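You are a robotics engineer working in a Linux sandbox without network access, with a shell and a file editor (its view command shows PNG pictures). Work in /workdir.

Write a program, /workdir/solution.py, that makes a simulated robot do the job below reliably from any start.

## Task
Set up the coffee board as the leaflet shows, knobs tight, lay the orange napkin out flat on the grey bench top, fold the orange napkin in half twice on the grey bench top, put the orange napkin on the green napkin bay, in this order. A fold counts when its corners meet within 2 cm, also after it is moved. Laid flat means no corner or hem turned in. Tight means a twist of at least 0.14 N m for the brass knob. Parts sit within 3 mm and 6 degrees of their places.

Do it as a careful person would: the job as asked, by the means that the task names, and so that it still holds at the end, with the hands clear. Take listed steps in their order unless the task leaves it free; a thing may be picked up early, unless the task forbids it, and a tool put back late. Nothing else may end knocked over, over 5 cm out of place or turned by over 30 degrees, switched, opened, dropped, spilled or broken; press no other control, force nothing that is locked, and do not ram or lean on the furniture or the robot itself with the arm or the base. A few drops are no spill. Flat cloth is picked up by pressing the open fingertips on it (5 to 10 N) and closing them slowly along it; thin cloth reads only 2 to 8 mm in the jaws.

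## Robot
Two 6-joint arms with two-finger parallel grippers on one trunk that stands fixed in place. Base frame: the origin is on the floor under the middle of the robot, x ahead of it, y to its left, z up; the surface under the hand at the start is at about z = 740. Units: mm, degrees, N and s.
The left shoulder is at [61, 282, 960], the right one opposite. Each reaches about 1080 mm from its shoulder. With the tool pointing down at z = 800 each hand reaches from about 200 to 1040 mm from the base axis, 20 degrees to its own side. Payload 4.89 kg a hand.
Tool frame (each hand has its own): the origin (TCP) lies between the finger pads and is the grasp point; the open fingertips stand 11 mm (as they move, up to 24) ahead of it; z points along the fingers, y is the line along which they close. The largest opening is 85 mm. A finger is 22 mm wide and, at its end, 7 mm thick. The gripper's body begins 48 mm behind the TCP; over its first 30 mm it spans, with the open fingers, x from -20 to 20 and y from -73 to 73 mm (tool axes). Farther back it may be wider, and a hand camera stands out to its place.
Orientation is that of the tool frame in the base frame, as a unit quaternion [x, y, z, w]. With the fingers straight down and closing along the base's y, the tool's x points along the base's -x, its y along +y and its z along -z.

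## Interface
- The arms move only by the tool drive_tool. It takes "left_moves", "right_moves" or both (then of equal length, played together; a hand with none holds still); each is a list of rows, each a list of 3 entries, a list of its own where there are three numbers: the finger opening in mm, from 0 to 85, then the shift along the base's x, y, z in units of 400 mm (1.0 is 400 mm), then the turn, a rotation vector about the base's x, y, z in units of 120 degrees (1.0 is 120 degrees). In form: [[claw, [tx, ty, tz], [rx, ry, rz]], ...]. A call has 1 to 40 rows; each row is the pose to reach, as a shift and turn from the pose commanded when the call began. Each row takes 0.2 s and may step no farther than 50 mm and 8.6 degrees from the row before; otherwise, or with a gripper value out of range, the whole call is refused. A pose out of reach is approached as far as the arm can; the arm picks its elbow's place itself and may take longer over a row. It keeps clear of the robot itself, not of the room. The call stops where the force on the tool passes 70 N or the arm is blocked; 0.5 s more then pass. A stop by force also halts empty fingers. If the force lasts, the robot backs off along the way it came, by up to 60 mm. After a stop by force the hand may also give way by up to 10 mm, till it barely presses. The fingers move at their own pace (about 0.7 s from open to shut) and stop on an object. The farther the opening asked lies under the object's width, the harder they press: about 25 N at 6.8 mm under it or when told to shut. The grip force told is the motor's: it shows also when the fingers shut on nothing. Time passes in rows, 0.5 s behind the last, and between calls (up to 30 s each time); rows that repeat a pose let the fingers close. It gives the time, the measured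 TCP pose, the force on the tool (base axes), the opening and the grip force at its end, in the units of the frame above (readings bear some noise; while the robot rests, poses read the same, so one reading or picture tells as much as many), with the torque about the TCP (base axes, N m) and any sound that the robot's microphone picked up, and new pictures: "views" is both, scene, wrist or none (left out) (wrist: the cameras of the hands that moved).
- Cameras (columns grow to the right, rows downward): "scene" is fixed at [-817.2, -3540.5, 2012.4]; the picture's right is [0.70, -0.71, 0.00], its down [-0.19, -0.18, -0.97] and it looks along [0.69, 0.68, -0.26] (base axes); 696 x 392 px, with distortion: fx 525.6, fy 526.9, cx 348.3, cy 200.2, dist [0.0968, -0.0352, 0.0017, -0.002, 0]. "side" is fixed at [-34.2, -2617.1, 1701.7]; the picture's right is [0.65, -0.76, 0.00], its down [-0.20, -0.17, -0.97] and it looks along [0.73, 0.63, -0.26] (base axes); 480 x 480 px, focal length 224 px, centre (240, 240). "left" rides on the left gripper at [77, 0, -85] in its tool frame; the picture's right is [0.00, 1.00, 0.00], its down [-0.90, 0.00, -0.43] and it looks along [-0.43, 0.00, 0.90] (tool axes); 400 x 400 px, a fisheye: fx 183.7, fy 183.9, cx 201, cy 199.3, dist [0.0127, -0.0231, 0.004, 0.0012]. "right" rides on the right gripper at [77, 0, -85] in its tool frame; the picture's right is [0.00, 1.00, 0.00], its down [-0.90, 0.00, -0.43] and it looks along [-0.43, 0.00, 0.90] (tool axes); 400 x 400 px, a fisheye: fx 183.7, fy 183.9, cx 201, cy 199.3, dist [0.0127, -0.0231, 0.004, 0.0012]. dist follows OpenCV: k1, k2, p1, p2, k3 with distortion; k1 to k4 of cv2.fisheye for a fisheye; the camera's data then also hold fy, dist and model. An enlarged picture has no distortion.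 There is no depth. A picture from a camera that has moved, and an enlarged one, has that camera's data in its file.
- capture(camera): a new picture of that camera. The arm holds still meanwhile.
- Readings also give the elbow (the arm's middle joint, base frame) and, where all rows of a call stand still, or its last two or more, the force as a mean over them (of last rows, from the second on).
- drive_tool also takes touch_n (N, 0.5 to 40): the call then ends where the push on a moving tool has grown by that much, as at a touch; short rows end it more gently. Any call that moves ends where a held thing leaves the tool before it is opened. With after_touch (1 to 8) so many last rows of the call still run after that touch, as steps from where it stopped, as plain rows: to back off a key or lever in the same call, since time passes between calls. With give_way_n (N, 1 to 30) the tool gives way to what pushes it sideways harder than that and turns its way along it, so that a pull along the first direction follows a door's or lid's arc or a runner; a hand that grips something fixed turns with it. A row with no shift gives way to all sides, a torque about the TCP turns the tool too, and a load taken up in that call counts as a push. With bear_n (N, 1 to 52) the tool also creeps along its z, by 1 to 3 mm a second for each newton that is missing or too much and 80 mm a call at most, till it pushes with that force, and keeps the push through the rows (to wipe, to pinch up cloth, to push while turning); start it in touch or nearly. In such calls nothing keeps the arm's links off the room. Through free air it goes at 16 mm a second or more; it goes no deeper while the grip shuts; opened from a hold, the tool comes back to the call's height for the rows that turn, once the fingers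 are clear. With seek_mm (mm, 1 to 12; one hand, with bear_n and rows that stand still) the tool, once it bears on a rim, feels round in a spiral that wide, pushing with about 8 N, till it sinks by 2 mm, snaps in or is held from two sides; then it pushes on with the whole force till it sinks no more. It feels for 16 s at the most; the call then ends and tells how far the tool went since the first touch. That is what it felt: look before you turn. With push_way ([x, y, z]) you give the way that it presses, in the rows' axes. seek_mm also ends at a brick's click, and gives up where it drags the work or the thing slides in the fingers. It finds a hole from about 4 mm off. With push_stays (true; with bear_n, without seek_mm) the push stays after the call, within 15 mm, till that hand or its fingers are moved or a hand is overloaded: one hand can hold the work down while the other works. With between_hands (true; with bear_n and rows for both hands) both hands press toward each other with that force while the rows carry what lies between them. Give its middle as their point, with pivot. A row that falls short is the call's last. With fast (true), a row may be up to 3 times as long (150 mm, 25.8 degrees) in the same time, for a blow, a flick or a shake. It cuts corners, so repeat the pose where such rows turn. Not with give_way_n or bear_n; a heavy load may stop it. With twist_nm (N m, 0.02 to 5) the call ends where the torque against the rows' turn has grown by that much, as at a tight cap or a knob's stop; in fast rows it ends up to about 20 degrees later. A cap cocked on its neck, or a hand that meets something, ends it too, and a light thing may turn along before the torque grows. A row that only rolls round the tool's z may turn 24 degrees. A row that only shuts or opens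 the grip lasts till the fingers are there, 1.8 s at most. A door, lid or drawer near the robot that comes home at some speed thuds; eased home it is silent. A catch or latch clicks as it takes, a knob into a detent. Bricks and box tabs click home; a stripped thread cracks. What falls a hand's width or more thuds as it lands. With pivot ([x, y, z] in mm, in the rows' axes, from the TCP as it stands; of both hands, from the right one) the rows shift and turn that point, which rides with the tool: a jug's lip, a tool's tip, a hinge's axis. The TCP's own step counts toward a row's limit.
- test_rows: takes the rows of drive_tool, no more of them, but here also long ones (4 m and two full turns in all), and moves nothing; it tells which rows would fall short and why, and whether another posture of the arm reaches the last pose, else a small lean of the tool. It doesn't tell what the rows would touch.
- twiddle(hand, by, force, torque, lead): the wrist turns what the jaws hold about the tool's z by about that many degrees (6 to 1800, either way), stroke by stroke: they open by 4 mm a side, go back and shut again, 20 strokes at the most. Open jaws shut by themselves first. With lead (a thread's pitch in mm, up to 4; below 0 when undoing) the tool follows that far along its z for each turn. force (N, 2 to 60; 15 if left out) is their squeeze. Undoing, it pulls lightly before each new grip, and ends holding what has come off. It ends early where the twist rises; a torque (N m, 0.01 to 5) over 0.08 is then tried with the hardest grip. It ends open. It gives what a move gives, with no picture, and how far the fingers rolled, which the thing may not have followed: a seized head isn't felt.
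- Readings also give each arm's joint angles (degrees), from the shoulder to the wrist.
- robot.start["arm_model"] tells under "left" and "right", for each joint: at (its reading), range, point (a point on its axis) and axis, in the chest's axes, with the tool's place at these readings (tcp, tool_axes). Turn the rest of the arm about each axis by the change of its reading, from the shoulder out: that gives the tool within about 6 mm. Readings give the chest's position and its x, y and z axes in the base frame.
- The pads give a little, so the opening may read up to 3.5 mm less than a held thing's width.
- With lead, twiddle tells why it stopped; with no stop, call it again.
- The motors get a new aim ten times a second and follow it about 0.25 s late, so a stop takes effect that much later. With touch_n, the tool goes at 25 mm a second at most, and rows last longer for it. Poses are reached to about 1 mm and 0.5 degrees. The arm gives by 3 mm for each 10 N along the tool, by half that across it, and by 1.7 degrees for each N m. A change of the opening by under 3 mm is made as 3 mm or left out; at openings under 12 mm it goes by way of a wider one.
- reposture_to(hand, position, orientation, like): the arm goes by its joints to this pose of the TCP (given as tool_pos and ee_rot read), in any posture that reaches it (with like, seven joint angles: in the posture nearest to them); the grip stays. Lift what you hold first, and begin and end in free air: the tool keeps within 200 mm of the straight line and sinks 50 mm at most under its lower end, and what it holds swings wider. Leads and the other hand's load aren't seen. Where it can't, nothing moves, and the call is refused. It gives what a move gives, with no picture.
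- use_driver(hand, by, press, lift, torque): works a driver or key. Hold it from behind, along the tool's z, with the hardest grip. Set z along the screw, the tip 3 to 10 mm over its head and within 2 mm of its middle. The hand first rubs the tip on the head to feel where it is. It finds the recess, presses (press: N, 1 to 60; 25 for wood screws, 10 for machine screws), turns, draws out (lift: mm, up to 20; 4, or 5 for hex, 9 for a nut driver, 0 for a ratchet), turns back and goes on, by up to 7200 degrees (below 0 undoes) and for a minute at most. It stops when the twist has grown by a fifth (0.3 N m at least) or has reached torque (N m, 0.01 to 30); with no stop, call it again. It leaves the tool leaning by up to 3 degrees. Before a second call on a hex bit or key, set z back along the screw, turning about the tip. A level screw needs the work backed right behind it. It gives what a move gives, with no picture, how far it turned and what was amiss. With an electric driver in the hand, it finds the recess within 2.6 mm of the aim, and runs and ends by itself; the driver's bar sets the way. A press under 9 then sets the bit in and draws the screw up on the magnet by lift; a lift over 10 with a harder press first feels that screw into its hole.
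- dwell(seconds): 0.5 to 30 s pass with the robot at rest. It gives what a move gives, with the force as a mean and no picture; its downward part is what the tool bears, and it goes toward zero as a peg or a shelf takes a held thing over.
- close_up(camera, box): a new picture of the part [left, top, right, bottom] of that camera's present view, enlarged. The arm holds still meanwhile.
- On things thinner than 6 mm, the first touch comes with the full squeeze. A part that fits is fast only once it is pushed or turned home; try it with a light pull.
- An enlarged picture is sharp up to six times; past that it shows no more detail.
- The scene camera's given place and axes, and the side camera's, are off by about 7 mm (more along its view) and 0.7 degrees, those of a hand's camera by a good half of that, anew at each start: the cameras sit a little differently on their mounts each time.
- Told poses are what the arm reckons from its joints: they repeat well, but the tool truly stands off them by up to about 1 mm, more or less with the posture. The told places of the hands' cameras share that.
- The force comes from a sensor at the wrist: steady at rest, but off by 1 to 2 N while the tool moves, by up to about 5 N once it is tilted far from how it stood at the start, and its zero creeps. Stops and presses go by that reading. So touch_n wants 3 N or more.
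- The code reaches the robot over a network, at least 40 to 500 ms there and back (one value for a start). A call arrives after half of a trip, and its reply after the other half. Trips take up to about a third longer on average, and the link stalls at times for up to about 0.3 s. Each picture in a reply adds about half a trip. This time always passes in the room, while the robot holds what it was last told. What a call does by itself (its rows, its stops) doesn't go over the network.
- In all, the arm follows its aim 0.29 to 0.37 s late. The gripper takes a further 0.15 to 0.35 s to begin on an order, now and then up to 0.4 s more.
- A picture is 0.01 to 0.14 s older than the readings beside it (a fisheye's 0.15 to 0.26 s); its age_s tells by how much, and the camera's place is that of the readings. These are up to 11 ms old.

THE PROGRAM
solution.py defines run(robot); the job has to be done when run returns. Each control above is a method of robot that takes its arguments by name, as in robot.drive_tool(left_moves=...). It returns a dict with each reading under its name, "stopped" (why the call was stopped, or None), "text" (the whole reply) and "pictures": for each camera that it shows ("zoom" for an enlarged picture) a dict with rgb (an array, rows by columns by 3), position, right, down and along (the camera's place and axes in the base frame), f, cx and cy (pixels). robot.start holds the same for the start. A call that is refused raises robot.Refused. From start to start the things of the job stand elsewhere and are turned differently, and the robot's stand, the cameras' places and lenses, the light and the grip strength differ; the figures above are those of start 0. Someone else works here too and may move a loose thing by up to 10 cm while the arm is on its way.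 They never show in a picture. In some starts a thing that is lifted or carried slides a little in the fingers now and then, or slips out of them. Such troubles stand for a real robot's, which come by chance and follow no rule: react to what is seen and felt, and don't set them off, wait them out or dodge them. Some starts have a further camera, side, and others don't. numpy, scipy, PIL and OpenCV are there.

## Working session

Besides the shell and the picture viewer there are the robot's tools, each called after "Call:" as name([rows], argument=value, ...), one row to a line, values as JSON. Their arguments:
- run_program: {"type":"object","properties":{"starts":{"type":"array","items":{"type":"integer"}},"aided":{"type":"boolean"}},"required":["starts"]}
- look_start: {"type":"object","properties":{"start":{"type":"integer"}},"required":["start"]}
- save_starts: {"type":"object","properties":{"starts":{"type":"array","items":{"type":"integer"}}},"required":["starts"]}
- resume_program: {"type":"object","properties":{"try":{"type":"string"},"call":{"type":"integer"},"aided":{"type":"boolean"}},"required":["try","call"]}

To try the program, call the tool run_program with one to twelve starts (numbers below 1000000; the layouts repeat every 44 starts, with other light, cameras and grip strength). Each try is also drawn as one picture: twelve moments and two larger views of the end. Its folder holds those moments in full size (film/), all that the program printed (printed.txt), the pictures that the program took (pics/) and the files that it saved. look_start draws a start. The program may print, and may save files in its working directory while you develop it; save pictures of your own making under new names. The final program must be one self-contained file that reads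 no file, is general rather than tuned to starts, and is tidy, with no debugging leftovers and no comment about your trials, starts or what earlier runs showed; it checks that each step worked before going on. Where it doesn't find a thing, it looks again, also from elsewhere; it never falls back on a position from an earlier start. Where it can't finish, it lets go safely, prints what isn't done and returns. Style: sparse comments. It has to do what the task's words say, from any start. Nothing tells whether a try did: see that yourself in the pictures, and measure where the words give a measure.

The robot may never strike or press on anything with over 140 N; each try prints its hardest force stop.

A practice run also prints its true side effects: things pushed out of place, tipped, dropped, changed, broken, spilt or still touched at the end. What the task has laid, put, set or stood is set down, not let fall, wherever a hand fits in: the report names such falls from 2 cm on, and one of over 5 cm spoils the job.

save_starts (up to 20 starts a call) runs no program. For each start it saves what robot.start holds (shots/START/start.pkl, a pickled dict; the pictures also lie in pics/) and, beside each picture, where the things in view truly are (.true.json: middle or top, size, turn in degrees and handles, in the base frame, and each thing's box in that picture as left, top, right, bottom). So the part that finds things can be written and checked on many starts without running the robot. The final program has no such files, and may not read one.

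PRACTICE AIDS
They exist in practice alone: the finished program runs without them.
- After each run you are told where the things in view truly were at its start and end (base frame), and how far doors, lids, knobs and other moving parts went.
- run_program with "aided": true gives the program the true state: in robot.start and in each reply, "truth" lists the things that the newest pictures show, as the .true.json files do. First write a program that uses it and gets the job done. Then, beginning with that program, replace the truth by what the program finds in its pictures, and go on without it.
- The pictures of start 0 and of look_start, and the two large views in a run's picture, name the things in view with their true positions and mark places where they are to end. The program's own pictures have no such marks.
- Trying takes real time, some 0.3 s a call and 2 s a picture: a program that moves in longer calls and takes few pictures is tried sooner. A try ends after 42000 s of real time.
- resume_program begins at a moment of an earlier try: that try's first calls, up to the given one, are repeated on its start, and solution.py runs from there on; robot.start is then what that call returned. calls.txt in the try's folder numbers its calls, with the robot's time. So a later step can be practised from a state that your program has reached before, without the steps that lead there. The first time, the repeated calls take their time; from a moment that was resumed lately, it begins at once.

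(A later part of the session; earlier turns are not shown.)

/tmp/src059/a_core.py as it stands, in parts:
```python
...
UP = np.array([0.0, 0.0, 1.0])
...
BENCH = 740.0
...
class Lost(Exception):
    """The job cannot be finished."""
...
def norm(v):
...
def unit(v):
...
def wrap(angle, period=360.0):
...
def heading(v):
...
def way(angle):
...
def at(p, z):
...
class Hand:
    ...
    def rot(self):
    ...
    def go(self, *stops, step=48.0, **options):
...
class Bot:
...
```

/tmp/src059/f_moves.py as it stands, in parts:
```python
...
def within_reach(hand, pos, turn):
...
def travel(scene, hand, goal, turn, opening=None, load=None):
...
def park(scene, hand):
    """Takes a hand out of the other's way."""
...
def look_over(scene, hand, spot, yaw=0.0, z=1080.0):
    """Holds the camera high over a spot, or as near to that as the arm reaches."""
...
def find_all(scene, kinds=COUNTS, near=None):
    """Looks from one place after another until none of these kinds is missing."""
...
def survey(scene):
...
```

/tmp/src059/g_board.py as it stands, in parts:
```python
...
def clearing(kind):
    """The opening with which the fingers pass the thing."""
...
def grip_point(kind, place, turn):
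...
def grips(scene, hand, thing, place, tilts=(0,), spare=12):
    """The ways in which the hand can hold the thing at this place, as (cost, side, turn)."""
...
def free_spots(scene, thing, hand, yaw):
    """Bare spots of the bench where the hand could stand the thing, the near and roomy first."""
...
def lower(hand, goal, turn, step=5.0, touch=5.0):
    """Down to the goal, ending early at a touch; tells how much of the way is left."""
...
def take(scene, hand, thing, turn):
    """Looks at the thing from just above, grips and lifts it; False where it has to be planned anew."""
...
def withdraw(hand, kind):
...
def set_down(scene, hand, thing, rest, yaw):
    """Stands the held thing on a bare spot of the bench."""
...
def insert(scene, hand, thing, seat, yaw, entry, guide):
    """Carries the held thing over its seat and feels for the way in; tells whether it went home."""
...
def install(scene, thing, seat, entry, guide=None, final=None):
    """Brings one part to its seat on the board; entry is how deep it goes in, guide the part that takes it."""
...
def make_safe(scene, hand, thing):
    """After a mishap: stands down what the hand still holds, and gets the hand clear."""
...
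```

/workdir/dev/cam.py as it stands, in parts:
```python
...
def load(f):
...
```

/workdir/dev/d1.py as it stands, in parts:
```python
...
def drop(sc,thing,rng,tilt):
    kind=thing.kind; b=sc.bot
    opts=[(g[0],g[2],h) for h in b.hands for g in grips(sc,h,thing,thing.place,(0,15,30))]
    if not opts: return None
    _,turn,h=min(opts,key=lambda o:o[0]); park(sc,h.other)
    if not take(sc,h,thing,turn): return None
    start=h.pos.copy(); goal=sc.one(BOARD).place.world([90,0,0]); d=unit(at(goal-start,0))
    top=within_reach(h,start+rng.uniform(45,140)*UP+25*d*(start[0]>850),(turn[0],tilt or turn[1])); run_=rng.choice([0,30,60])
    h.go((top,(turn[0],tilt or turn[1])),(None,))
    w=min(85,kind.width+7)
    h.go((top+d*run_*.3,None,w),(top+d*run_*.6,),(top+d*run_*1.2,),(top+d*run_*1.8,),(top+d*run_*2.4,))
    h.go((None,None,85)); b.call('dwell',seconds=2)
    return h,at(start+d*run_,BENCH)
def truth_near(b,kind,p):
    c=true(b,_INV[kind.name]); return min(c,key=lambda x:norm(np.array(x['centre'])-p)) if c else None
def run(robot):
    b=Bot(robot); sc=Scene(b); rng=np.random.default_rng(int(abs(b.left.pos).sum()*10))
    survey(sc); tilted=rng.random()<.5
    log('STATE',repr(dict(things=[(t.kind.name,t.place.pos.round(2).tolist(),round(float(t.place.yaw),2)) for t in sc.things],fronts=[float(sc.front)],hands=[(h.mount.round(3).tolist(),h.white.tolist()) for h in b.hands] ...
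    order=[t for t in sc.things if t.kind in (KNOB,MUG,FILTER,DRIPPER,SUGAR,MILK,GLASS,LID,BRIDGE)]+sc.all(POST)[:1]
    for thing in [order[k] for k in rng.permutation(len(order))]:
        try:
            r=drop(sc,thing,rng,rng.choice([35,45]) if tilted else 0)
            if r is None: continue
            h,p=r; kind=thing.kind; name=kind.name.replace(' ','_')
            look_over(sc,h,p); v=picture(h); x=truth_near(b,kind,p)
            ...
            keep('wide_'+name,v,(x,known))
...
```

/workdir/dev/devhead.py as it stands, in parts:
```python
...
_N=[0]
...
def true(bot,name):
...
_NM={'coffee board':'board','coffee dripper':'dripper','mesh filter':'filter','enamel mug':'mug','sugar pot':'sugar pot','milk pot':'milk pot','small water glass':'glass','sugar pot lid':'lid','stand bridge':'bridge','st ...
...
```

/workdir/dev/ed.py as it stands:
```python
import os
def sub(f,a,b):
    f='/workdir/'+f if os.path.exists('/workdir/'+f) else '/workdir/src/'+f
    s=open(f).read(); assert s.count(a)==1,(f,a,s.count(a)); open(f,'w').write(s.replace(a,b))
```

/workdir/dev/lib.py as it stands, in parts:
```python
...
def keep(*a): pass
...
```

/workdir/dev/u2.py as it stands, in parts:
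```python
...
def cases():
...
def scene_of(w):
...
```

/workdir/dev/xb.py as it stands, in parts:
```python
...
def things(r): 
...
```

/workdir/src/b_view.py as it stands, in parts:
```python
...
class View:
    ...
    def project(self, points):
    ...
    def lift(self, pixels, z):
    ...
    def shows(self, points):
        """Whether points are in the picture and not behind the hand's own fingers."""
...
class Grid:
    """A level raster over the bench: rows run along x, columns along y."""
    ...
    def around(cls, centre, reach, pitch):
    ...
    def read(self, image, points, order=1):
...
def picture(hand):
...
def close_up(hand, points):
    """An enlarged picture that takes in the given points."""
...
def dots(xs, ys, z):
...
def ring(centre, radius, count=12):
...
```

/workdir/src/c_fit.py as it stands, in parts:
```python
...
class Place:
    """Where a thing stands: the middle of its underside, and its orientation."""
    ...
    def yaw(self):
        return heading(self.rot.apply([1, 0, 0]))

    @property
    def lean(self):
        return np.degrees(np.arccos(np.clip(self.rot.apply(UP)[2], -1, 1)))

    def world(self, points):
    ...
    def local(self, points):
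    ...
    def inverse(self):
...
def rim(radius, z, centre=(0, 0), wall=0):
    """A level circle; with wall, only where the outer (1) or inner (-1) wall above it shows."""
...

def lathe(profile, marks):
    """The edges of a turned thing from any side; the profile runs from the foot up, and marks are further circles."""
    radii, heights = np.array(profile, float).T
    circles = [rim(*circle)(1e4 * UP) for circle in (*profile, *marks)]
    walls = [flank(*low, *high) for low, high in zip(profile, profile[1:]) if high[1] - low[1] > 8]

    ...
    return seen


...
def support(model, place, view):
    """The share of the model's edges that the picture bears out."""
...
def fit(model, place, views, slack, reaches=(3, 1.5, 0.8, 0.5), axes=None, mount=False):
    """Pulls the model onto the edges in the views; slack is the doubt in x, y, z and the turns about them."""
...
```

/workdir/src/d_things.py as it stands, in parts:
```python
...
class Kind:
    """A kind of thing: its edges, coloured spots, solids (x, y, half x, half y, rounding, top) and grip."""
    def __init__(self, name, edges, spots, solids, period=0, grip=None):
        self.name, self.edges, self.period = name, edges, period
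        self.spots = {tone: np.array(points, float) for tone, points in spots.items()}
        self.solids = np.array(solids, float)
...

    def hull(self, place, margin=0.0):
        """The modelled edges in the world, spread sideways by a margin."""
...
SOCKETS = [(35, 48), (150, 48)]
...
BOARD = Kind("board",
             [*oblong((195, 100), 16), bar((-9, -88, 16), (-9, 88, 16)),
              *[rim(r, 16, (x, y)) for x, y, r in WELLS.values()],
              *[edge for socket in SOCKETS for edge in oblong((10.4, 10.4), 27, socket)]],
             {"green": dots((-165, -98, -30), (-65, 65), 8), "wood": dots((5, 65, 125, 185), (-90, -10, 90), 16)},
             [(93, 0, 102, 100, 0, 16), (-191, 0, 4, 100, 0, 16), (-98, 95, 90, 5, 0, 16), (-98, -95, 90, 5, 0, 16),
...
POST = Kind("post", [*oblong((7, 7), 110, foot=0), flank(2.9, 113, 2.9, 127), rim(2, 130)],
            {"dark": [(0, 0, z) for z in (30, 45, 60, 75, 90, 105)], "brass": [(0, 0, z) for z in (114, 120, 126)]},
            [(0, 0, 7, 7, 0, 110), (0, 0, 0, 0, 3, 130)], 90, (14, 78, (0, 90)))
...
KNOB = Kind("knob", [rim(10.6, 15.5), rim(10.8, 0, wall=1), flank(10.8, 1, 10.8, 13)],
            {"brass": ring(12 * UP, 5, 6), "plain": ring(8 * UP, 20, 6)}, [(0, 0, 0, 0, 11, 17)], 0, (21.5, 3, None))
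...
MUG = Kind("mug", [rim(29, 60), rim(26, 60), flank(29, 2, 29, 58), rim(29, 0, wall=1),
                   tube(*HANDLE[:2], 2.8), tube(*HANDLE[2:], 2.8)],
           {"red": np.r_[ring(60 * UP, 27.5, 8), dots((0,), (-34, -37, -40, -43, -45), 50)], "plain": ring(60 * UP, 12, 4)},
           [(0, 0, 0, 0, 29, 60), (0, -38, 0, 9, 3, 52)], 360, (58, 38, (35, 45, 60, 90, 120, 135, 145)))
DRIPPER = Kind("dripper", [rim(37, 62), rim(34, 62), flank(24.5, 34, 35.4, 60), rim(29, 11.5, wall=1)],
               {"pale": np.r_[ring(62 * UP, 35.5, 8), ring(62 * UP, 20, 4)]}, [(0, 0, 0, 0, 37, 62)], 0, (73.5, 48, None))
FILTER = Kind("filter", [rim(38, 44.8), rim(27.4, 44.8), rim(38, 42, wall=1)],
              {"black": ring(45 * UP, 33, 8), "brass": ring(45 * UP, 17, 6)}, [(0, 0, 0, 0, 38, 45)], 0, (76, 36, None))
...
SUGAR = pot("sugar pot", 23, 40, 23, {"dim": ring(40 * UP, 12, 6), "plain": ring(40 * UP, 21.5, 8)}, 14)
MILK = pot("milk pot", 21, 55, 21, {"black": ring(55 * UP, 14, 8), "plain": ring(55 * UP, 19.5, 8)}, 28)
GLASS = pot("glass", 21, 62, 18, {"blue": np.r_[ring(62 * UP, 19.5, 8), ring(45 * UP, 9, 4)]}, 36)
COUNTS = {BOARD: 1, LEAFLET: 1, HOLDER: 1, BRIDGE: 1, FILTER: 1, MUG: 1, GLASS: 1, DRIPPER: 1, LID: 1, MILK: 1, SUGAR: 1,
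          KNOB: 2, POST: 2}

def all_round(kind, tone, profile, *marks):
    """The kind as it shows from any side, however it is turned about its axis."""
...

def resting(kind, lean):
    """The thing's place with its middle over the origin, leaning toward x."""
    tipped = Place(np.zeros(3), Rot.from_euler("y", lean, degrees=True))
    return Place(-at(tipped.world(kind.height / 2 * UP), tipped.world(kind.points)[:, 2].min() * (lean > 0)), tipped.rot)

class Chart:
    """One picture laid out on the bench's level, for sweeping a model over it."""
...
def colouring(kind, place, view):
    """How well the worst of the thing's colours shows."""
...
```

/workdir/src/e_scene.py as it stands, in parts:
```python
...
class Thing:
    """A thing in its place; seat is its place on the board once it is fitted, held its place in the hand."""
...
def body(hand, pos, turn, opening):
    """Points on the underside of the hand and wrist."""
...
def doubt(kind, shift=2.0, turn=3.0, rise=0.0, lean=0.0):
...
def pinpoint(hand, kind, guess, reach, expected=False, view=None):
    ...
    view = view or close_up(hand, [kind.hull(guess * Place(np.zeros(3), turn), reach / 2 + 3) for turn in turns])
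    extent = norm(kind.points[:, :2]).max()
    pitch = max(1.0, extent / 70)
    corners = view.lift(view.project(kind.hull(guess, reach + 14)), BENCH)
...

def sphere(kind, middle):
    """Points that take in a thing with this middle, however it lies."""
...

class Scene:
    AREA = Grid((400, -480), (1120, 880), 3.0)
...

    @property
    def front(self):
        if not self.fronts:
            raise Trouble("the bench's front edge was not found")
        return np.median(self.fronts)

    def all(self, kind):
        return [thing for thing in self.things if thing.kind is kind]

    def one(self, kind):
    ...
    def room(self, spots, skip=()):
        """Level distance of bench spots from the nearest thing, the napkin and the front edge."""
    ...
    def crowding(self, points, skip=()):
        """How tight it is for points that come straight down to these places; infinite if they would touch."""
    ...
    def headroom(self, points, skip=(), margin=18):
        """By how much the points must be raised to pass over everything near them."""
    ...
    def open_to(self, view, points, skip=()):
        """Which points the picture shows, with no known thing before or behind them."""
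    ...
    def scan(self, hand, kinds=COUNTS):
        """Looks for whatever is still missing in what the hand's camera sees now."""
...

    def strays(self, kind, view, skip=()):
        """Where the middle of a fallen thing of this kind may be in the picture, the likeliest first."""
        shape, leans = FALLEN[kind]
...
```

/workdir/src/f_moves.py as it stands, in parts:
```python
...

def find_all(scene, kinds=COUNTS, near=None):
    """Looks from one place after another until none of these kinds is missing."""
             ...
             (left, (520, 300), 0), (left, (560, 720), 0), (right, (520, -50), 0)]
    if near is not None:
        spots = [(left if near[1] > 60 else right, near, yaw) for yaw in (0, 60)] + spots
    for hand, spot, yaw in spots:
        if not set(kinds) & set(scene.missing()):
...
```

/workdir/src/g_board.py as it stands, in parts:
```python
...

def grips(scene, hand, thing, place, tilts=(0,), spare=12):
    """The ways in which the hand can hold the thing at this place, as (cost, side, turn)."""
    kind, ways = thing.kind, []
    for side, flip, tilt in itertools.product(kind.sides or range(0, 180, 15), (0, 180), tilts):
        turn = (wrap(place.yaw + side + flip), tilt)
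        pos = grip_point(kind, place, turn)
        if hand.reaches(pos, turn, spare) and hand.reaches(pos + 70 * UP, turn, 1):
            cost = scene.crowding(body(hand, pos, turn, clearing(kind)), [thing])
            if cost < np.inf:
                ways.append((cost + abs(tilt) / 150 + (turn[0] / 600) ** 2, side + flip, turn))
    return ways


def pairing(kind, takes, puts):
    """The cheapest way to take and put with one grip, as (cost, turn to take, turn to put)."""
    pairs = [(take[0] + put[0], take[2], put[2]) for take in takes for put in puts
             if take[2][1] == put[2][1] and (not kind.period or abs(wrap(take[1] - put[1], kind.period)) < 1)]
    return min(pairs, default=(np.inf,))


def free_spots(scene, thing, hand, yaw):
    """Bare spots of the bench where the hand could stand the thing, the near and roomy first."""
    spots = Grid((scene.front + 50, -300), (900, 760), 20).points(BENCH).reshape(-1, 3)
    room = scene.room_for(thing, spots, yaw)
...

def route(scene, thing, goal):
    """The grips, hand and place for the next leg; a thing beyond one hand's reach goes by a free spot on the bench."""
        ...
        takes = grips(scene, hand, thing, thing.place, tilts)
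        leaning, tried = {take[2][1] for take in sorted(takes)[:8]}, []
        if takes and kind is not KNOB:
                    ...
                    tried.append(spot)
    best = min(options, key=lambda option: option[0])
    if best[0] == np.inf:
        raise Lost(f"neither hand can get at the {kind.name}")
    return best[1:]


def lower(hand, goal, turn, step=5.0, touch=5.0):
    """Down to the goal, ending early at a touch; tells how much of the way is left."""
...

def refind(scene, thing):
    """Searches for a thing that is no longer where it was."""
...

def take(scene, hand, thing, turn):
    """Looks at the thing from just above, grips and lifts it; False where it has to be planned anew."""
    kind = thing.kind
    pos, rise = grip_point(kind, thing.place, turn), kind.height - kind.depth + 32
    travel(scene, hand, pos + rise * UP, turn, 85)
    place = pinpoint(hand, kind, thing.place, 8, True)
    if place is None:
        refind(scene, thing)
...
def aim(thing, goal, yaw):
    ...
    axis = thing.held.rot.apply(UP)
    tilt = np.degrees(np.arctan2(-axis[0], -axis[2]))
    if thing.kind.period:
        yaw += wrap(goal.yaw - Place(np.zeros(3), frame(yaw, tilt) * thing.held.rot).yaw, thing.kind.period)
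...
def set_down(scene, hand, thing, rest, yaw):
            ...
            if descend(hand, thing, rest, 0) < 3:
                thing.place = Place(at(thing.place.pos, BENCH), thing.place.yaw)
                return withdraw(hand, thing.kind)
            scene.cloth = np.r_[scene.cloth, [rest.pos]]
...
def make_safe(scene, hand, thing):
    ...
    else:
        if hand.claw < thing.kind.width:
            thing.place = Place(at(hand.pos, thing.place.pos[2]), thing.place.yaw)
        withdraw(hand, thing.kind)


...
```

View /workdir/dev/m.png

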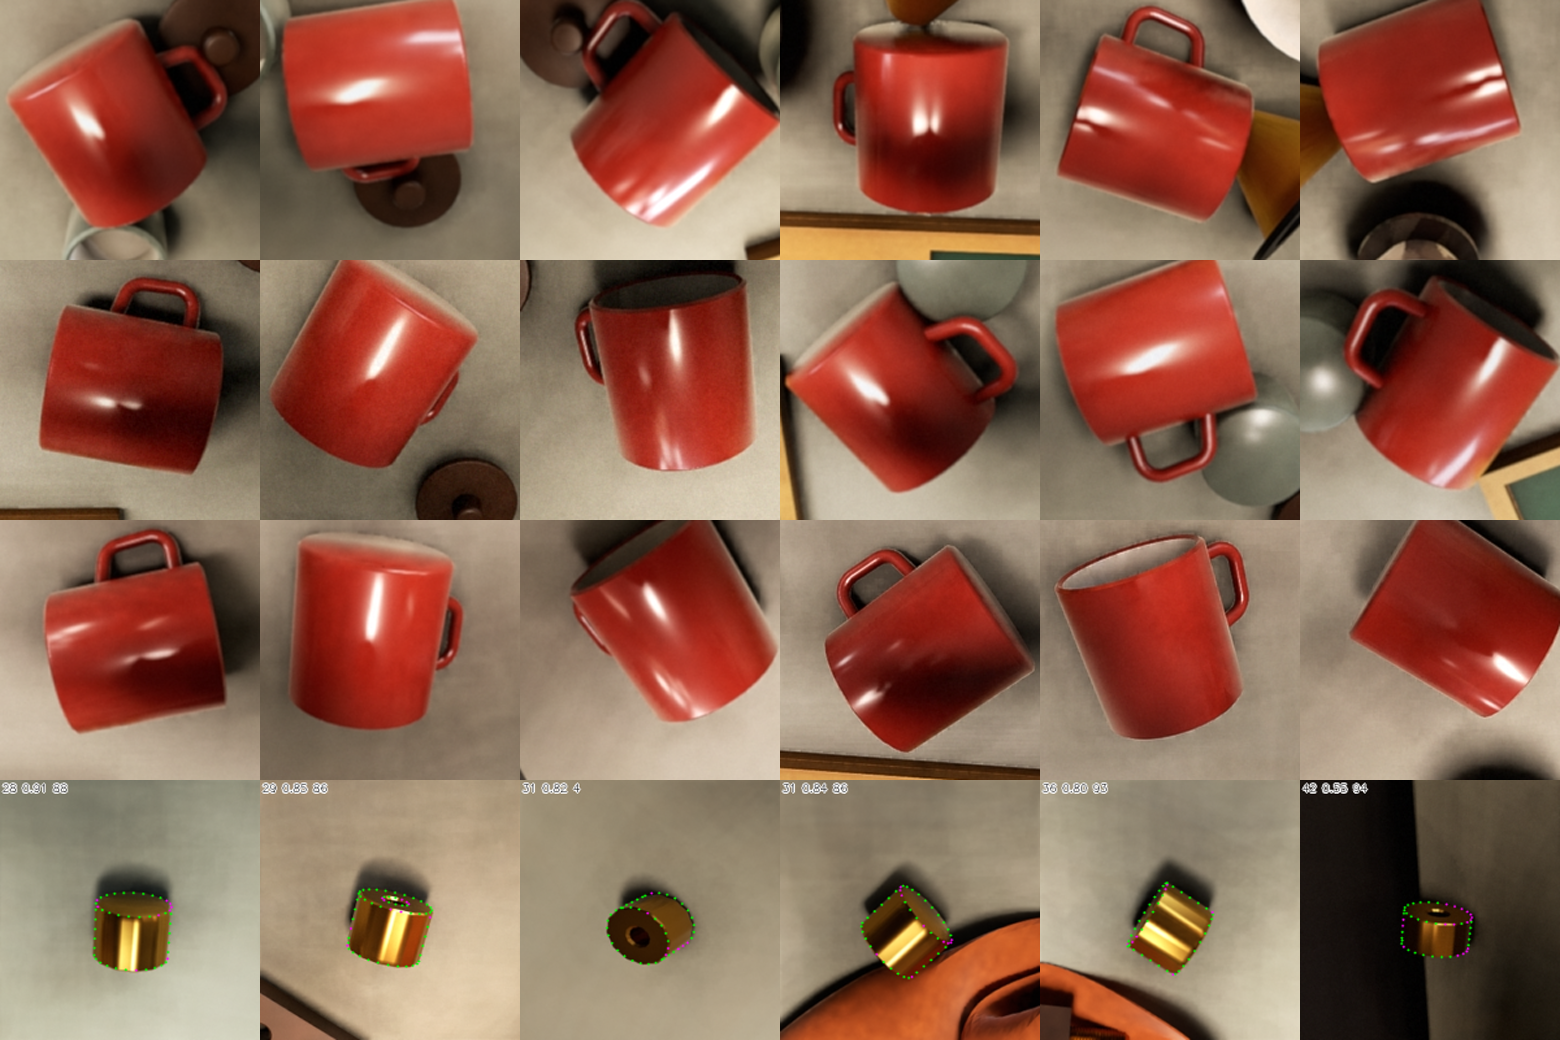

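```bash
cd /workdir && python3 - <<'E'
import sys,re; sys.path.insert(0,'dev')
from ed import sub
sub('c_fit.py','''        return heading(self.rot.apply([1, 0, 0]))

    @property
    def lean(self):
        return np.degrees(np.arccos(np.clip(self.rot.apply(UP)[2], -1, 1)))
''','''        return wrap(heading(self.rot.apply([0, 1, 0])) - 90)

    @property
    def axis(self):
        return self.rot.apply(UP)

    @property
    def lean(self):
        return np.degrees(np.arccos(np.clip(self.axis[2], -1, 1)))

    def tilt(self, yaw):
        """The tilt at which a hand with this yaw points from the thing's top to its foot."""
        return np.degrees(np.arctan2(-self.axis @ way(yaw), self.axis[2]))
''')
s=open('src/d_things.py').read()
a=s.index('def all_round'); b=s.index('def resting')
s=s[:a]+'''def falls(kind, leans, tone, profile, mark):
    """Gives the kind its leans at rest and its look from any side; mark is the circle that tells its ends apart."""
    radii, heights = np.array(profile, float).T
    spots = [ring(z * UP, 0.8 * np.interp(z, heights, radii), 6) for z in kind.height * np.array([0.1, 0.45, 0.8])]
    kind.fallen = Kind(kind.name, [lathe(profile, mark)], {tone: np.concatenate(spots)},
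                       [(0, 0, 0, 0, kind.radius, kind.height)], grip=(kind.width, kind.depth + 3, None))
    kind.fallen.upright, kind.leans, kind.mark = kind, leans, mark


falls(KNOB, (0, 86, 180), "gleam", [(10.8, 0.1), (10.8, 15.9)], (3.6, 0))
falls(MUG, (0, 90), "red", [(28.8, 0.2), (28.8, 59.9)], (26.3, 60))
falls(SUGAR, (0, 90), "grey", [(23, 0.5), (23, 39.9)], (19.8, 40))
falls(MILK, (0, 90), "grey", [(21, 0.7), (21, 54.8)], (17.8, 55))
falls(GLASS, (0, 87), "blue", [(17.8, 0.5), (21, 61.8)], (18, 62))
falls(FILTER, (0, 56), "brass", [(10, 0), (28.5, 42), (38, 42), (38, 44.8)], (27.4, 44.8))
falls(DRIPPER, (0, 81, 60), "grey", [(22, 0), (22, 11.5), (29, 11.5), (29, 16), (19, 16), (37, 62)], (34, 62))
POST.leans = (0, 90, 78)


'''+s[b:]
open('src/d_things.py','w').write(s)
sub('d_things.py','''        self.spots = {tone''','''        self.upright, self.fallen, self.leans, self.mark = self, self, (0,), None
        self.spots = {tone''')
sub('d_things.py','''    def hull(self''','''    def middle(self, place):
        return place.world(self.height / 2 * UP)

    def hull(self''')
sub('d_things.py','-at(tipped.world(kind.height / 2 * UP),','-at(kind.middle(tipped),')
sub('c_fit.py','def lathe(profile, marks):','def lathe(profile, mark):')
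sub('c_fit.py','and marks are further circles','and mark is a further circle')
sub('c_fit.py','(*profile, *marks)','(*profile, mark)')

s=open('src/e_scene.py').read()
a=s.index('def sphere('); b=s.index('class Scene:')
s=s[:a]+s[b:]
a=s.index('\n    def strays(')
s=s[:a]+'\n\n'
open('src/e_scene.py','w').write(s)
sub('e_scene.py','''    extent = norm(kind.points[:, :2]).max()
''','''    if guess.lean > 12 or kind.upright is not kind:
        place = fit(kind.edges, guess, [view], [1.5, 1.5, 0.3, 0.5, 0.5, 2], axes=Place(kind.middle(guess)))
        keep('lying', view, (place.pos, place.rot.as_quat(), kind.name))  #dev
        log('   lying', place.pos - guess.pos, support(kind.edges, place, view))  #dev
        return place if support(kind.edges, place, view) > 0.4 else None
    extent = norm(kind.points[:, :2]).max()
''')
open('src/f_search.py','w').write('''# ---------------------------------------------------------------- finding what has fallen or been moved

def sphere(kind, middle):
    """Points that take in a thing with this middle, however it lies."""
    reach = np.hypot(norm(kind.points[:, :2]).max(), kind.height / 2) + 12
    return np.r_[ring(middle, reach), ring(middle + 0.6 * reach * UP, 0.8 * reach)]


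def refit(kind, views, place, shift=(0, 0, 0), turn=(0, 0, 0)):
    """Fits the thing in all its freedoms, after nudging it about its middle; gives its support and place."""
    centre = Place(kind.middle(place), heading(place.axis))
    start = centre * Place(shift, Rot.from_rotvec(turn, degrees=True)) * centre.inverse() * place
    reaches = np.minimum((4, 2.5, 1.5, 1), max(kind.radius, kind.height / 2) / 5)
    place = fit(kind.edges, start, views, doubt(kind, 3, 5, 3, 5), reaches, Place(kind.middle(start), start.rot))
    singly = [fit(kind.edges, place, [view], doubt(kind, 0.5, 0.5, 0.5, 0.5), (1, 0.5)) for view in views]
    score = np.mean([support(kind.edges, own, view) for own, view in zip(singly, views)])
    for own, view in zip(singly, views) if kind.upright.mark else ():
        radius, z = kind.upright.mark
        if unit(own.local(view.eye) - z * UP)[2] * np.sign(z - 1) > 0.25:
            circle = rim(radius, z)(1e4 * UP)
            score += 0.5 / len(views) * (support([lambda eye: circle], own, view) - 0.5) * (score > 0.5)
    return score, place


def any_pose(kind, views, middle):
    """How a thing lies that has its middle near this point, and how well the views bear that out."""
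    def best(pairs):
        return max(pairs, key=lambda pair: pair[0])

    corners = np.clip(views[0].lift(views[0].project(sphere(kind, middle)), BENCH), middle - 300, middle + 300)
    chart = Chart(views[0], Grid(corners.min(0) - 20, corners.max(0) + 20, 1.0))
    found, steps = [], np.r_[np.eye(3), -np.eye(3)]
    for lean in kind.upright.leans:
        _, guess = chart.search(kind, Grid.around(middle, 24, 1.5), lean=lean)[0]
        pair = best(refit(kind, views, guess, turn=(0, 0, yaw)) for yaw in range(0, 360 if lean % 180 else 1, 30))
        for size in np.array([0.5, 0.25]) * min(kind.radius, 25):
            pair = best([pair] + [refit(kind, views, pair[1], size * step) for step in steps])
            turns = *(min(12, 700 / kind.height) * steps), (0, 180 * (lean > 0), 0), (0, 0, 90), (0, 0, -90)
            pair = best([pair] + [refit(kind, views, pair[1], turn=turn) for turn in turns])
        found.append(pair)
    log('   poses', middle.round(), [(round(float(s), 2), round(p.lean), round(heading(p.axis))) for s, p in found], 'flipped', round(refit(kind, views, best(found)[1], turn=(0, 180, 0))[0], 2), 'colour', colouring(kind, best(found)[1], views[0]))  #dev
    return best(found)


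def examine(scene, hand, kind, middle):
    """How a thing lies near this point, after a look at both its ends; None if it is not there."""
    views = [close_up(hand, sphere(kind, middle))]
    score, place = any_pose(kind, views, middle)
    keep('first', views[0], (place.pos, place.rot.as_quat(), kind.name))  #dev
    if score < 0.55 or colouring(kind, place, views[0]) < 0.25:
        return None
    middle, above, turn = kind.middle(place), hand.pos, hand.turn
    for yaw in heading(place.axis) + np.array([0, 180]):
        pos = within_reach(hand, at(middle - 70 * way(yaw), max(860, middle[2] + kind.height / 2 + 45)), (yaw, 0))
        pos += max(scene.headroom(body(hand, pos, (yaw, 0), 85)), 0) * UP
        travel(scene, hand, within_reach(hand, pos, (yaw, 0)), (yaw, 0), 85)
        view = close_up(hand, sphere(kind, middle))
        views += [view] * int(view.shows(kind.hull(place)).mean() > 0.7)
    score, place = any_pose(kind, views, middle)
    [keep('end', view, (place.pos, place.rot.as_quat(), kind.name)) for view in views[1:]]  #dev
    if score > 0.55:
        return place
    travel(scene, hand, above, turn, 85)
    return None


def strays(scene, hand, kind, spot):
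    """Points round a spot at which a fallen thing may lie: first on the bare bench, then on the low things too."""
    view, grid, middles = close_up(hand, ring(spot, 240)), Grid.around(spot, 300, 2.0), []
    keep('strays', view)  #dev
    points = grid.points(BENCH)
    bench = (np.abs(points - scene.centre)[..., :2] < (370, 680)).all(-1)
    for skip in ((), [thing for thing in scene.things if thing.kind.height < 30]):
        chart = Chart(view, grid, bench & scene.open_to(view, points, skip))
        found = [pair for lean in kind.upright.leans for pair in chart.search(kind, Grid.around(spot, 220, 3.0), lean=lean)]
        most = len(middles) + 2
        for score, place in sorted(found, key=lambda pair: -pair[0]):
            if score > 0.2 and len(middles) < most and all(norm(kind.middle(place) - other) > 30 for other in middles):
                middles.append(kind.middle(place))
                log('   stray', middles[-1].round(), round(float(score), 2))  #dev
    return middles


def search(scene, kind, near):
    """The place of a thing that may stand or lie anywhere on the bench, or None."""
    known = list(scene.things)
    spots = sorted(scene.centre + dots((-190, 150), (-480, -160, 160, 480), 0), key=lambda spot: norm(spot - near))
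    for spot in [at(near, BENCH)] + spots:
        hand = scene.bot.left if spot[1] > 60 else scene.bot.right
        look_over(scene, hand, spot)
        scene.scan(hand, [kind])
        standing, scene.things = [thing.place for thing in scene.things[len(known):]], list(known)
        if standing and kind is not KNOB:
            return standing[0]
        for middle in map(kind.middle, standing) if standing else strays(scene, hand, kind.fallen, spot):
            place = examine(scene, hand, kind.fallen, middle)
            if place is not None:
                return place
    return None


def refind(scene, thing):
    """Searches for a thing that is no longer where it was."""
    log('refind', thing.kind.name)  #dev
    kind = thing.kind.upright
    scene.things.remove(thing)
    try:
        place = search(scene, kind, thing.place.pos)
    finally:
        scene.things.append(thing)
    if place is None:
        raise Lost(f"the {kind.name} is not to be found on the bench")
    log(' found', kind.name, kind.middle(place), round(place.lean), round(heading(place.axis)), [(x['centre'], x['tilt']) for x in true(scene.bot, {v: k for k, v in _NM.items()}[kind.name])])  #dev
    if place.lean < 8:
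        foot = kind.middle(place) - kind.height / 2 * UP
        thing.kind, thing.place = kind, Place(at(foot, foot[2] if foot[2] > BENCH + 3 else BENCH), place.yaw)
    else:
        thing.kind, thing.place = kind.fallen, place


''')
sub('e_scene.py','''    def all(self, kind):
        return [thing for thing in self.things if thing.kind is kind]''','''    @property
    def centre(self):
        """About the middle of the bench top."""
        return np.array([self.front + 357, self.one(BOARD).place.pos[1] - 200, BENCH])

    def all(self, kind):
        return [thing for thing in self.things if thing.kind.upright is kind]''')
sub('f_moves.py','def find_all(scene, kinds=COUNTS, near=None):','def find_all(scene, kinds=COUNTS):')
sub('f_moves.py','''    if near is not None:
        spots = [(left if near[1] > 60 else right, near, yaw) for yaw in (0, 60)] + spots
''','')

s=open('src/g_board.py').read()
a=s.index('def refind('); b=s.index('def take(')
s=s[:a]+s[b:]
a=s.index('def grips('); b=s.index('def free_spots(')
s=s[:a]+'''def grips(scene, hand, thing, place, tilts=(0,), spare=12):
    """The ways in which the hand can hold the thing at this place, as (cost, side, turn, tilt against its axis)."""
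    kind, ways = thing.kind, []
    facing = place.yaw if kind.period or place.lean < 1 else heading(place.axis)
    for side, flip, tilt in itertools.product(kind.sides or range(0, 180, 15), (0, 180), tilts):
        yaw = wrap(facing + side + flip)
        turn, askew = (yaw, wrap(tilt + place.tilt(yaw))), abs(place.axis @ way(yaw + 90))
        pos = grip_point(kind, place, turn)
        if askew < 0.4 and abs(turn[1]) < 53 and hand.reaches(pos, turn, spare) and hand.reaches(pos + 70 * UP, turn, 1):
            cost = scene.crowding(body(hand, pos, turn, clearing(kind)), [thing])
            if cost < np.inf:
                ways.append((cost + abs(turn[1]) / 150 + (yaw / 600) ** 2 + 20 * askew ** 2, side + flip, turn, tilt))
    return ways


def pairing(kind, takes, puts):
    """The cheapest way to take and put with one grip, as (cost, turn to take, turn to put)."""
    pairs = [(take[0] + put[0], take[2], put[2]) for take in takes for put in puts
             if take[3] == put[3] and (not kind.period or abs(wrap(take[1] - put[1], kind.period)) < 1)]
    return min(pairs, default=(np.inf,))


'''+s[b:]
a=s.index('def lower(')
s=s[:a]+'''def righting(scene, thing, goal):
    """The grips, hand and place that stand a fallen thing up, or else lay it where that can be done."""
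    kind, options = thing.kind, []
    standing, lying = (np.outer((1, -1), tilts).ravel() for tilts in ((15, 30, 38, 45, 52), (70, 90, 110, 133)))
    for hand in scene.bot.hands:
        takes, spots = grips(scene, hand, thing, thing.place, [0, *standing, *lying]), []
        for spot in free_spots(scene, thing, hand, goal.yaw) if takes else ():
            spots += [spot] * (len(spots) < 6 and all(norm(spot - other) > 70 for other in spots))
        rests = [(0, Place(spot, goal.yaw)) for spot in spots] + [(-2, goal)] * (kind is POST)
        for spot, yaw, lean in itertools.product(spots, (90, -90), kind.upright.leans[1:2]):
            rest = Place(spot, yaw) * resting(kind, lean)
            if scene.room(kind.hull(rest), [thing]).min() > 5:
                rests += [(3 + min(grips(scene, hand, thing, rest, standing), default=[np.inf])[0], rest)]
        for extra, rest in rests:
            cost, *turns = pairing(kind, takes, grips(scene, hand, thing, rest, {take[3] for take in takes}, 25))
            options.append((cost + extra + norm(rest.pos - thing.place.pos) / 1500, *turns, hand, rest))
    return cheapest(options, kind)


'''+s[a:]
open('src/g_board.py','w').write(s)
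sub('g_board.py','''    best = min(options, key=lambda option: option[0])
    if best[0] == np.inf:
        raise Lost(f"neither hand can get at the {kind.name}")
    return best[1:]
''','''    return cheapest(options, kind)
''')
sub('g_board.py','''def route(''','''def cheapest(options, kind):
    best = min(options, key=lambda option: option[0], default=[np.inf])
    if best[0] == np.inf:
        raise Lost(f"neither hand can get at the {kind.name}")
    return best[1:]


def route(''')
sub('g_board.py','{take[2][1] for take in sorted(takes)[:8]}','{take[3] for take in sorted(takes)[:8]}')
sub('g_board.py','''    tilt = np.degrees(np.arctan2(-axis[0], -axis[2]))
''','''    tilt = wrap(np.degrees(np.arctan2(-axis[0], -axis[2])) + goal.tilt(yaw))
''')
sub('g_board.py','''                thing.place = Place(at(thing.place.pos, BENCH), thing.place.yaw)
                return withdraw(hand, thing.kind)''','''                if rest.lean < 1:
                    thing.kind, thing.place = thing.kind.upright, Place(at(thing.place.pos, BENCH), thing.place.yaw)
                return withdraw(hand, thing.kind)''')
sub('g_board.py','''    kind = thing.kind
    for _ in range(10):
        goal = scene.one(BOARD).place * seat
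        taking, putting, hand, rest = route(scene, thing, goal)
        log('route', kind.name, hand.name, np.array(taking), np.array(putting), 'relay' if rest is not goal else '', rest.pos)  #dev''','''    kind = thing.kind
    for _ in range(14):
        goal = scene.one(BOARD).place * seat
        taking, putting, hand, rest = (righting if thing.kind is not kind or thing.place.lean > 12 else route)(scene, thing, goal)
        log('route', kind.name, hand.name, np.array(taking), np.array(putting), 'relay' if rest is not goal else '', rest.pos, round(rest.lean))  #dev''')
sub('g_board.py','''        if hand.claw < thing.kind.width:
            thing.place = Place(at(hand.pos, thing.place.pos[2]), thing.place.yaw)
        withdraw(hand, thing.kind)
''','''        dropped = hand.claw < thing.kind.width and norm((hand.pos - thing.place.pos)[:2]) > 25
        withdraw(hand, thing.kind)
        if dropped:
            thing.place = Place(at((hand.pos + thing.place.pos) / 2, BENCH))
            refind(scene, thing)
''')
E
cat > dev/d2.py <<'E'
import traceback
exec(_D1)
def run(robot):
    b=Bot(robot); sc=Scene(b); rng=np.random.default_rng(int(abs(b.left.pos).sum()*10)+1)
    survey(sc); log('SURVEYED',_N[0])
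    log('STATE',repr(dict(things=[(t.kind.name,t.place.pos.round(2).tolist(),round(float(t.place.yaw),2)) for t in sc.things],fronts=[float(sc.front)],hands=[(h.mount.round(3).tolist(),h.white.tolist()) for h in b.hands])),_N[0])
    order=[t for t in sc.things if t.kind in (KNOB,MUG,FILTER,DRIPPER,SUGAR,MILK,GLASS)]+sc.all(POST)[:1]
    for thing in [order[k] for k in rng.permutation(len(order))][:5]:
        kind=thing.kind
        try:
            r=drop(sc,thing,rng,rng.choice([0,40,45]))
            if r is None: continue
            h,p=r; log('DROP',kind.name,_N[0],b.now['time']); thing.place=Place(p); refind(sc,thing)
            if kind is POST:
                install(sc,thing,Place(at(SOCKETS[0],8)),19); log('RESULT post installed'); continue
            for k in range(5):
                if thing.kind is kind and thing.place.lean<12: break
                taking,putting,h,rest=righting(sc,thing,sc.one(BOARD).place)
                log('route',kind.name,h.name,np.array(taking),np.array(putting),rest.pos,round(rest.lean))
                try:
                    park(sc,h.other)
                    if take(sc,h,thing,taking): set_down(sc,h,thing,rest,putting[0])
                except Trouble as t:
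                    log(' trouble',t); make_safe(sc,h,thing)
            look_over(sc,h,thing.place.pos,z=1000); picture(h); x=truth_near(b,kind,thing.place.pos)
            log('RESULT',kind.name,k,thing.place.pos,x and (x['centre'],x['tilt']),b.now['time'])
        except Exception as e:
            log('RESULT EXC',kind.name,traceback.format_exc()[-400:] if not isinstance(e,(Lost,Trouble)) else repr(e))
            for h in b.hands: h.go((at(h.pos,max(h.pos[2],950)),None,85))
E
python3 - <<'E'
s=open('/workdir/dev/d1.py').read(); s=s[:s.index('def run(')].replace('rng.uniform(45,140)','rng.uniform(35,90)').replace('[0,30,60]','[0,20,40]')
t=open('/workdir/dev/d2.py').read().replace('exec(_D1)\n',s); open('/workdir/dev/d2.py','w').write(t)
E
cat > dev/u4.py <<'E'
__name__='x'
exec(open('/workdir/dev/u2.py').read())
exec(open('/workdir/dev/k7.py').read().split('\nif __name__')[0].split("exec(open('/workdir/dev/lib.py').read())")[-1]) if 0 else None
class R: pass
for d,kind,w,fs in sorted(cases(),key=lambda c:c[1].name):
    c=np.array(w.extra[0]['centre'])+[5,-4,0]; t=time.time()
    log=lambda *a:None
    s,p=any_pose(kind.fallen,fs,c)
    r=R(); r.start=pickle.load(open(f'/workdir/shots/{d}/start.pkl','rb')); sc=scene_of(w); sc.bot=Bot(r); sc.fronts=[471 if d in('36','37') else 421]
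    th=Thing(kind.fallen,p); sc.things.append(th); t1=time.time()
    try: a,b,h,rest=righting(sc,th,sc.one(BOARD).place); o=(h.name,np.round(a),np.round(b),rest.pos.round(),round(rest.lean))
    except Lost: o='LOST'
    print(d,kind.name,c.round(),round(s,2),round(p.lean),round(heading(p.axis)),*o,round(t1-t,1),round(time.time()-t1,1))
E
python3 dev/u4.py
```

```text
28 dripper [561. 313. 775.] 0.93 59 25 left [25. -7.] [31. 52.] [531. 240. 740.] 0 6.8 3.3
29 dripper [588. 331. 774.] 0.81 58 44 L O S T 6.4 0.1
39 dripper [535. 266. 772.] 0.71 81 -137 left [58. 29.] [ 45. -52.] [531. 300. 740.] 0 6.5 3.0
41 dripper [592. 439. 775.] 0.84 59 45 left [ 30. -43.] [-5. 15.] [711. 520. 740.] 0 6.8 1.7
29 filter [558. 370. 761.] 1.07 56 -62 left [-62.  -4.] [ 1. 52.] [691. 440. 740.] 0 3.2 4.3
36 filter [610. 365. 761.] 0.96 57 -9 left [-9. -5.] [-44.  52.] [581. 400. 740.] 0 3.2 3.0
41 filter [529. 514. 761.] 0.96 56 84 left [-96.  18.] [-80. -38.] [531. 500. 740.] 0 2.8 2.3
31 glass [626.  61. 760.] 0.74 86 -46 right [-46. -48.] [-2. 38.] [591.  80. 740.] 0 2.9 3.9
36 glass [624. 149. 760.] 0.78 86 -96 left [84. 34.] [-14. -52.] [601. 180. 740.] 0 2.8 3.5
39 glass [663.  77. 760.] 0.72 86 -74 right [-74. -34.] [15. 52.] [651. 120. 740.] 0 2.7 3.7
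41 glass [588. 194. 760.] 0.74 86 -61 right [-61. -41.] [-5. 45.] [611. 140. 740.] 0 2.8 3.5
28 knob [ 626. -218.  751.] 0.91 88 -73 right [-73. -50.] [ 1. 38.] [ 611. -200.  740.] 0 2.6 2.6
29 knob [ 693. -120.  751.] 0.84 87 96 right [-84.  49.] [ 61. -38.] [ 691. -140.  740.] 0 2.5 3.5
31 knob [1039.   -6.  748.] 0.82 4 42 right [42. 48.] [-2. 52.] [871. -80. 740.] 0 2.5 1.5
31 knob [639. -98. 751.] 0.84 87 -116 right [64. 42.] [ -2. -45.] [631. -80. 740.] 0 2.6 3.5
36 knob [ 589. -132.  751.] 0.79 87 167 right [-13.  49.] [  1. -38.] [ 601. -140.  740.] 0 2.6 3.4
42 knob [1128.  -37.  751.] 0.56 87 86 L O S T 2.5 0.1
28 milk pot [657. 158. 775.] 0.87 101 33 left [ 33. -49.] [31. 52.] [631.  60. 740.] 0 2.8 2.1
29 milk pot [595. 137. 768.] 0.95 70 -7 L O S T 3.1 0.1
31 milk pot [442. 266. 761.] 0.75 92 154 right [-26.  47.] [-62. -45.] [511. 200. 740.] 0 2.9 2.1
34 milk pot [520.  40. 761.] 0.78 91 36 L O S T 3.0 0.1
37 milk pot [540.  10. 762.] 0.78 90 -131 right [49. 52.] [  3. -38.] [581.  40. 740.] 0 2.8 3.4
39 milk pot [493.  87. 761.] 0.73 92 -88 left [-88. -47.] [15. 45.] [531. 120. 740.] 0 2.8 3.2
41 milk pot [478. 371. 761.] 0.77 91 170 right [-10.  39.] [-35. -52.] [511. 340. 740.] 0 2.8 2.1
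29 mug [592. 631. 766.] 0.7 91 28 left [ 28. -39.] [ 1. 52.] [631. 760. 740.] 0 2.7 1.4
31 mug [537. 388. 763.] 0.68 91 0 L O S T 2.8 0.1
36 mug [585. 607. 763.] 0.77 91 78 left [ 78. -39.] [46. 52.] [701. 720. 740.] 0 2.9 1.8
37 mug [646. 644. 773.] 0.68 91 40 left [ 40. -39.] [ 3. 52.] [621. 700. 740.] 0 2.9 1.6
39 mug [519. 624. 763.] 0.75 91 101 left [-79.  39.] [ -0. -52.] [531. 580. 740.] 0 2.8 1.8
41 mug [539. 488. 763.] 0.76 91 -53 left [-53.  -1.] [90.  0.] [531. 630. 769.] 90 2.8 0.9
34 sugar pot [538. 497. 763.] 0.72 90 -150 right [30. 45.] [-17. -45.] [611.  80. 740.] 0 3.0 3.1
39 sugar pot [792. 737. 763.] 0.77 91 -42 left [-42. -46.] [-0. 45.] [771. 760. 740.] 0 3.0 1.3
42 sugar pot [746. 638. 763.] 0.82 89 11 left [ 11. -37.] [-14.  52.] [731. 640. 740.] 0 3.2 1.2
```

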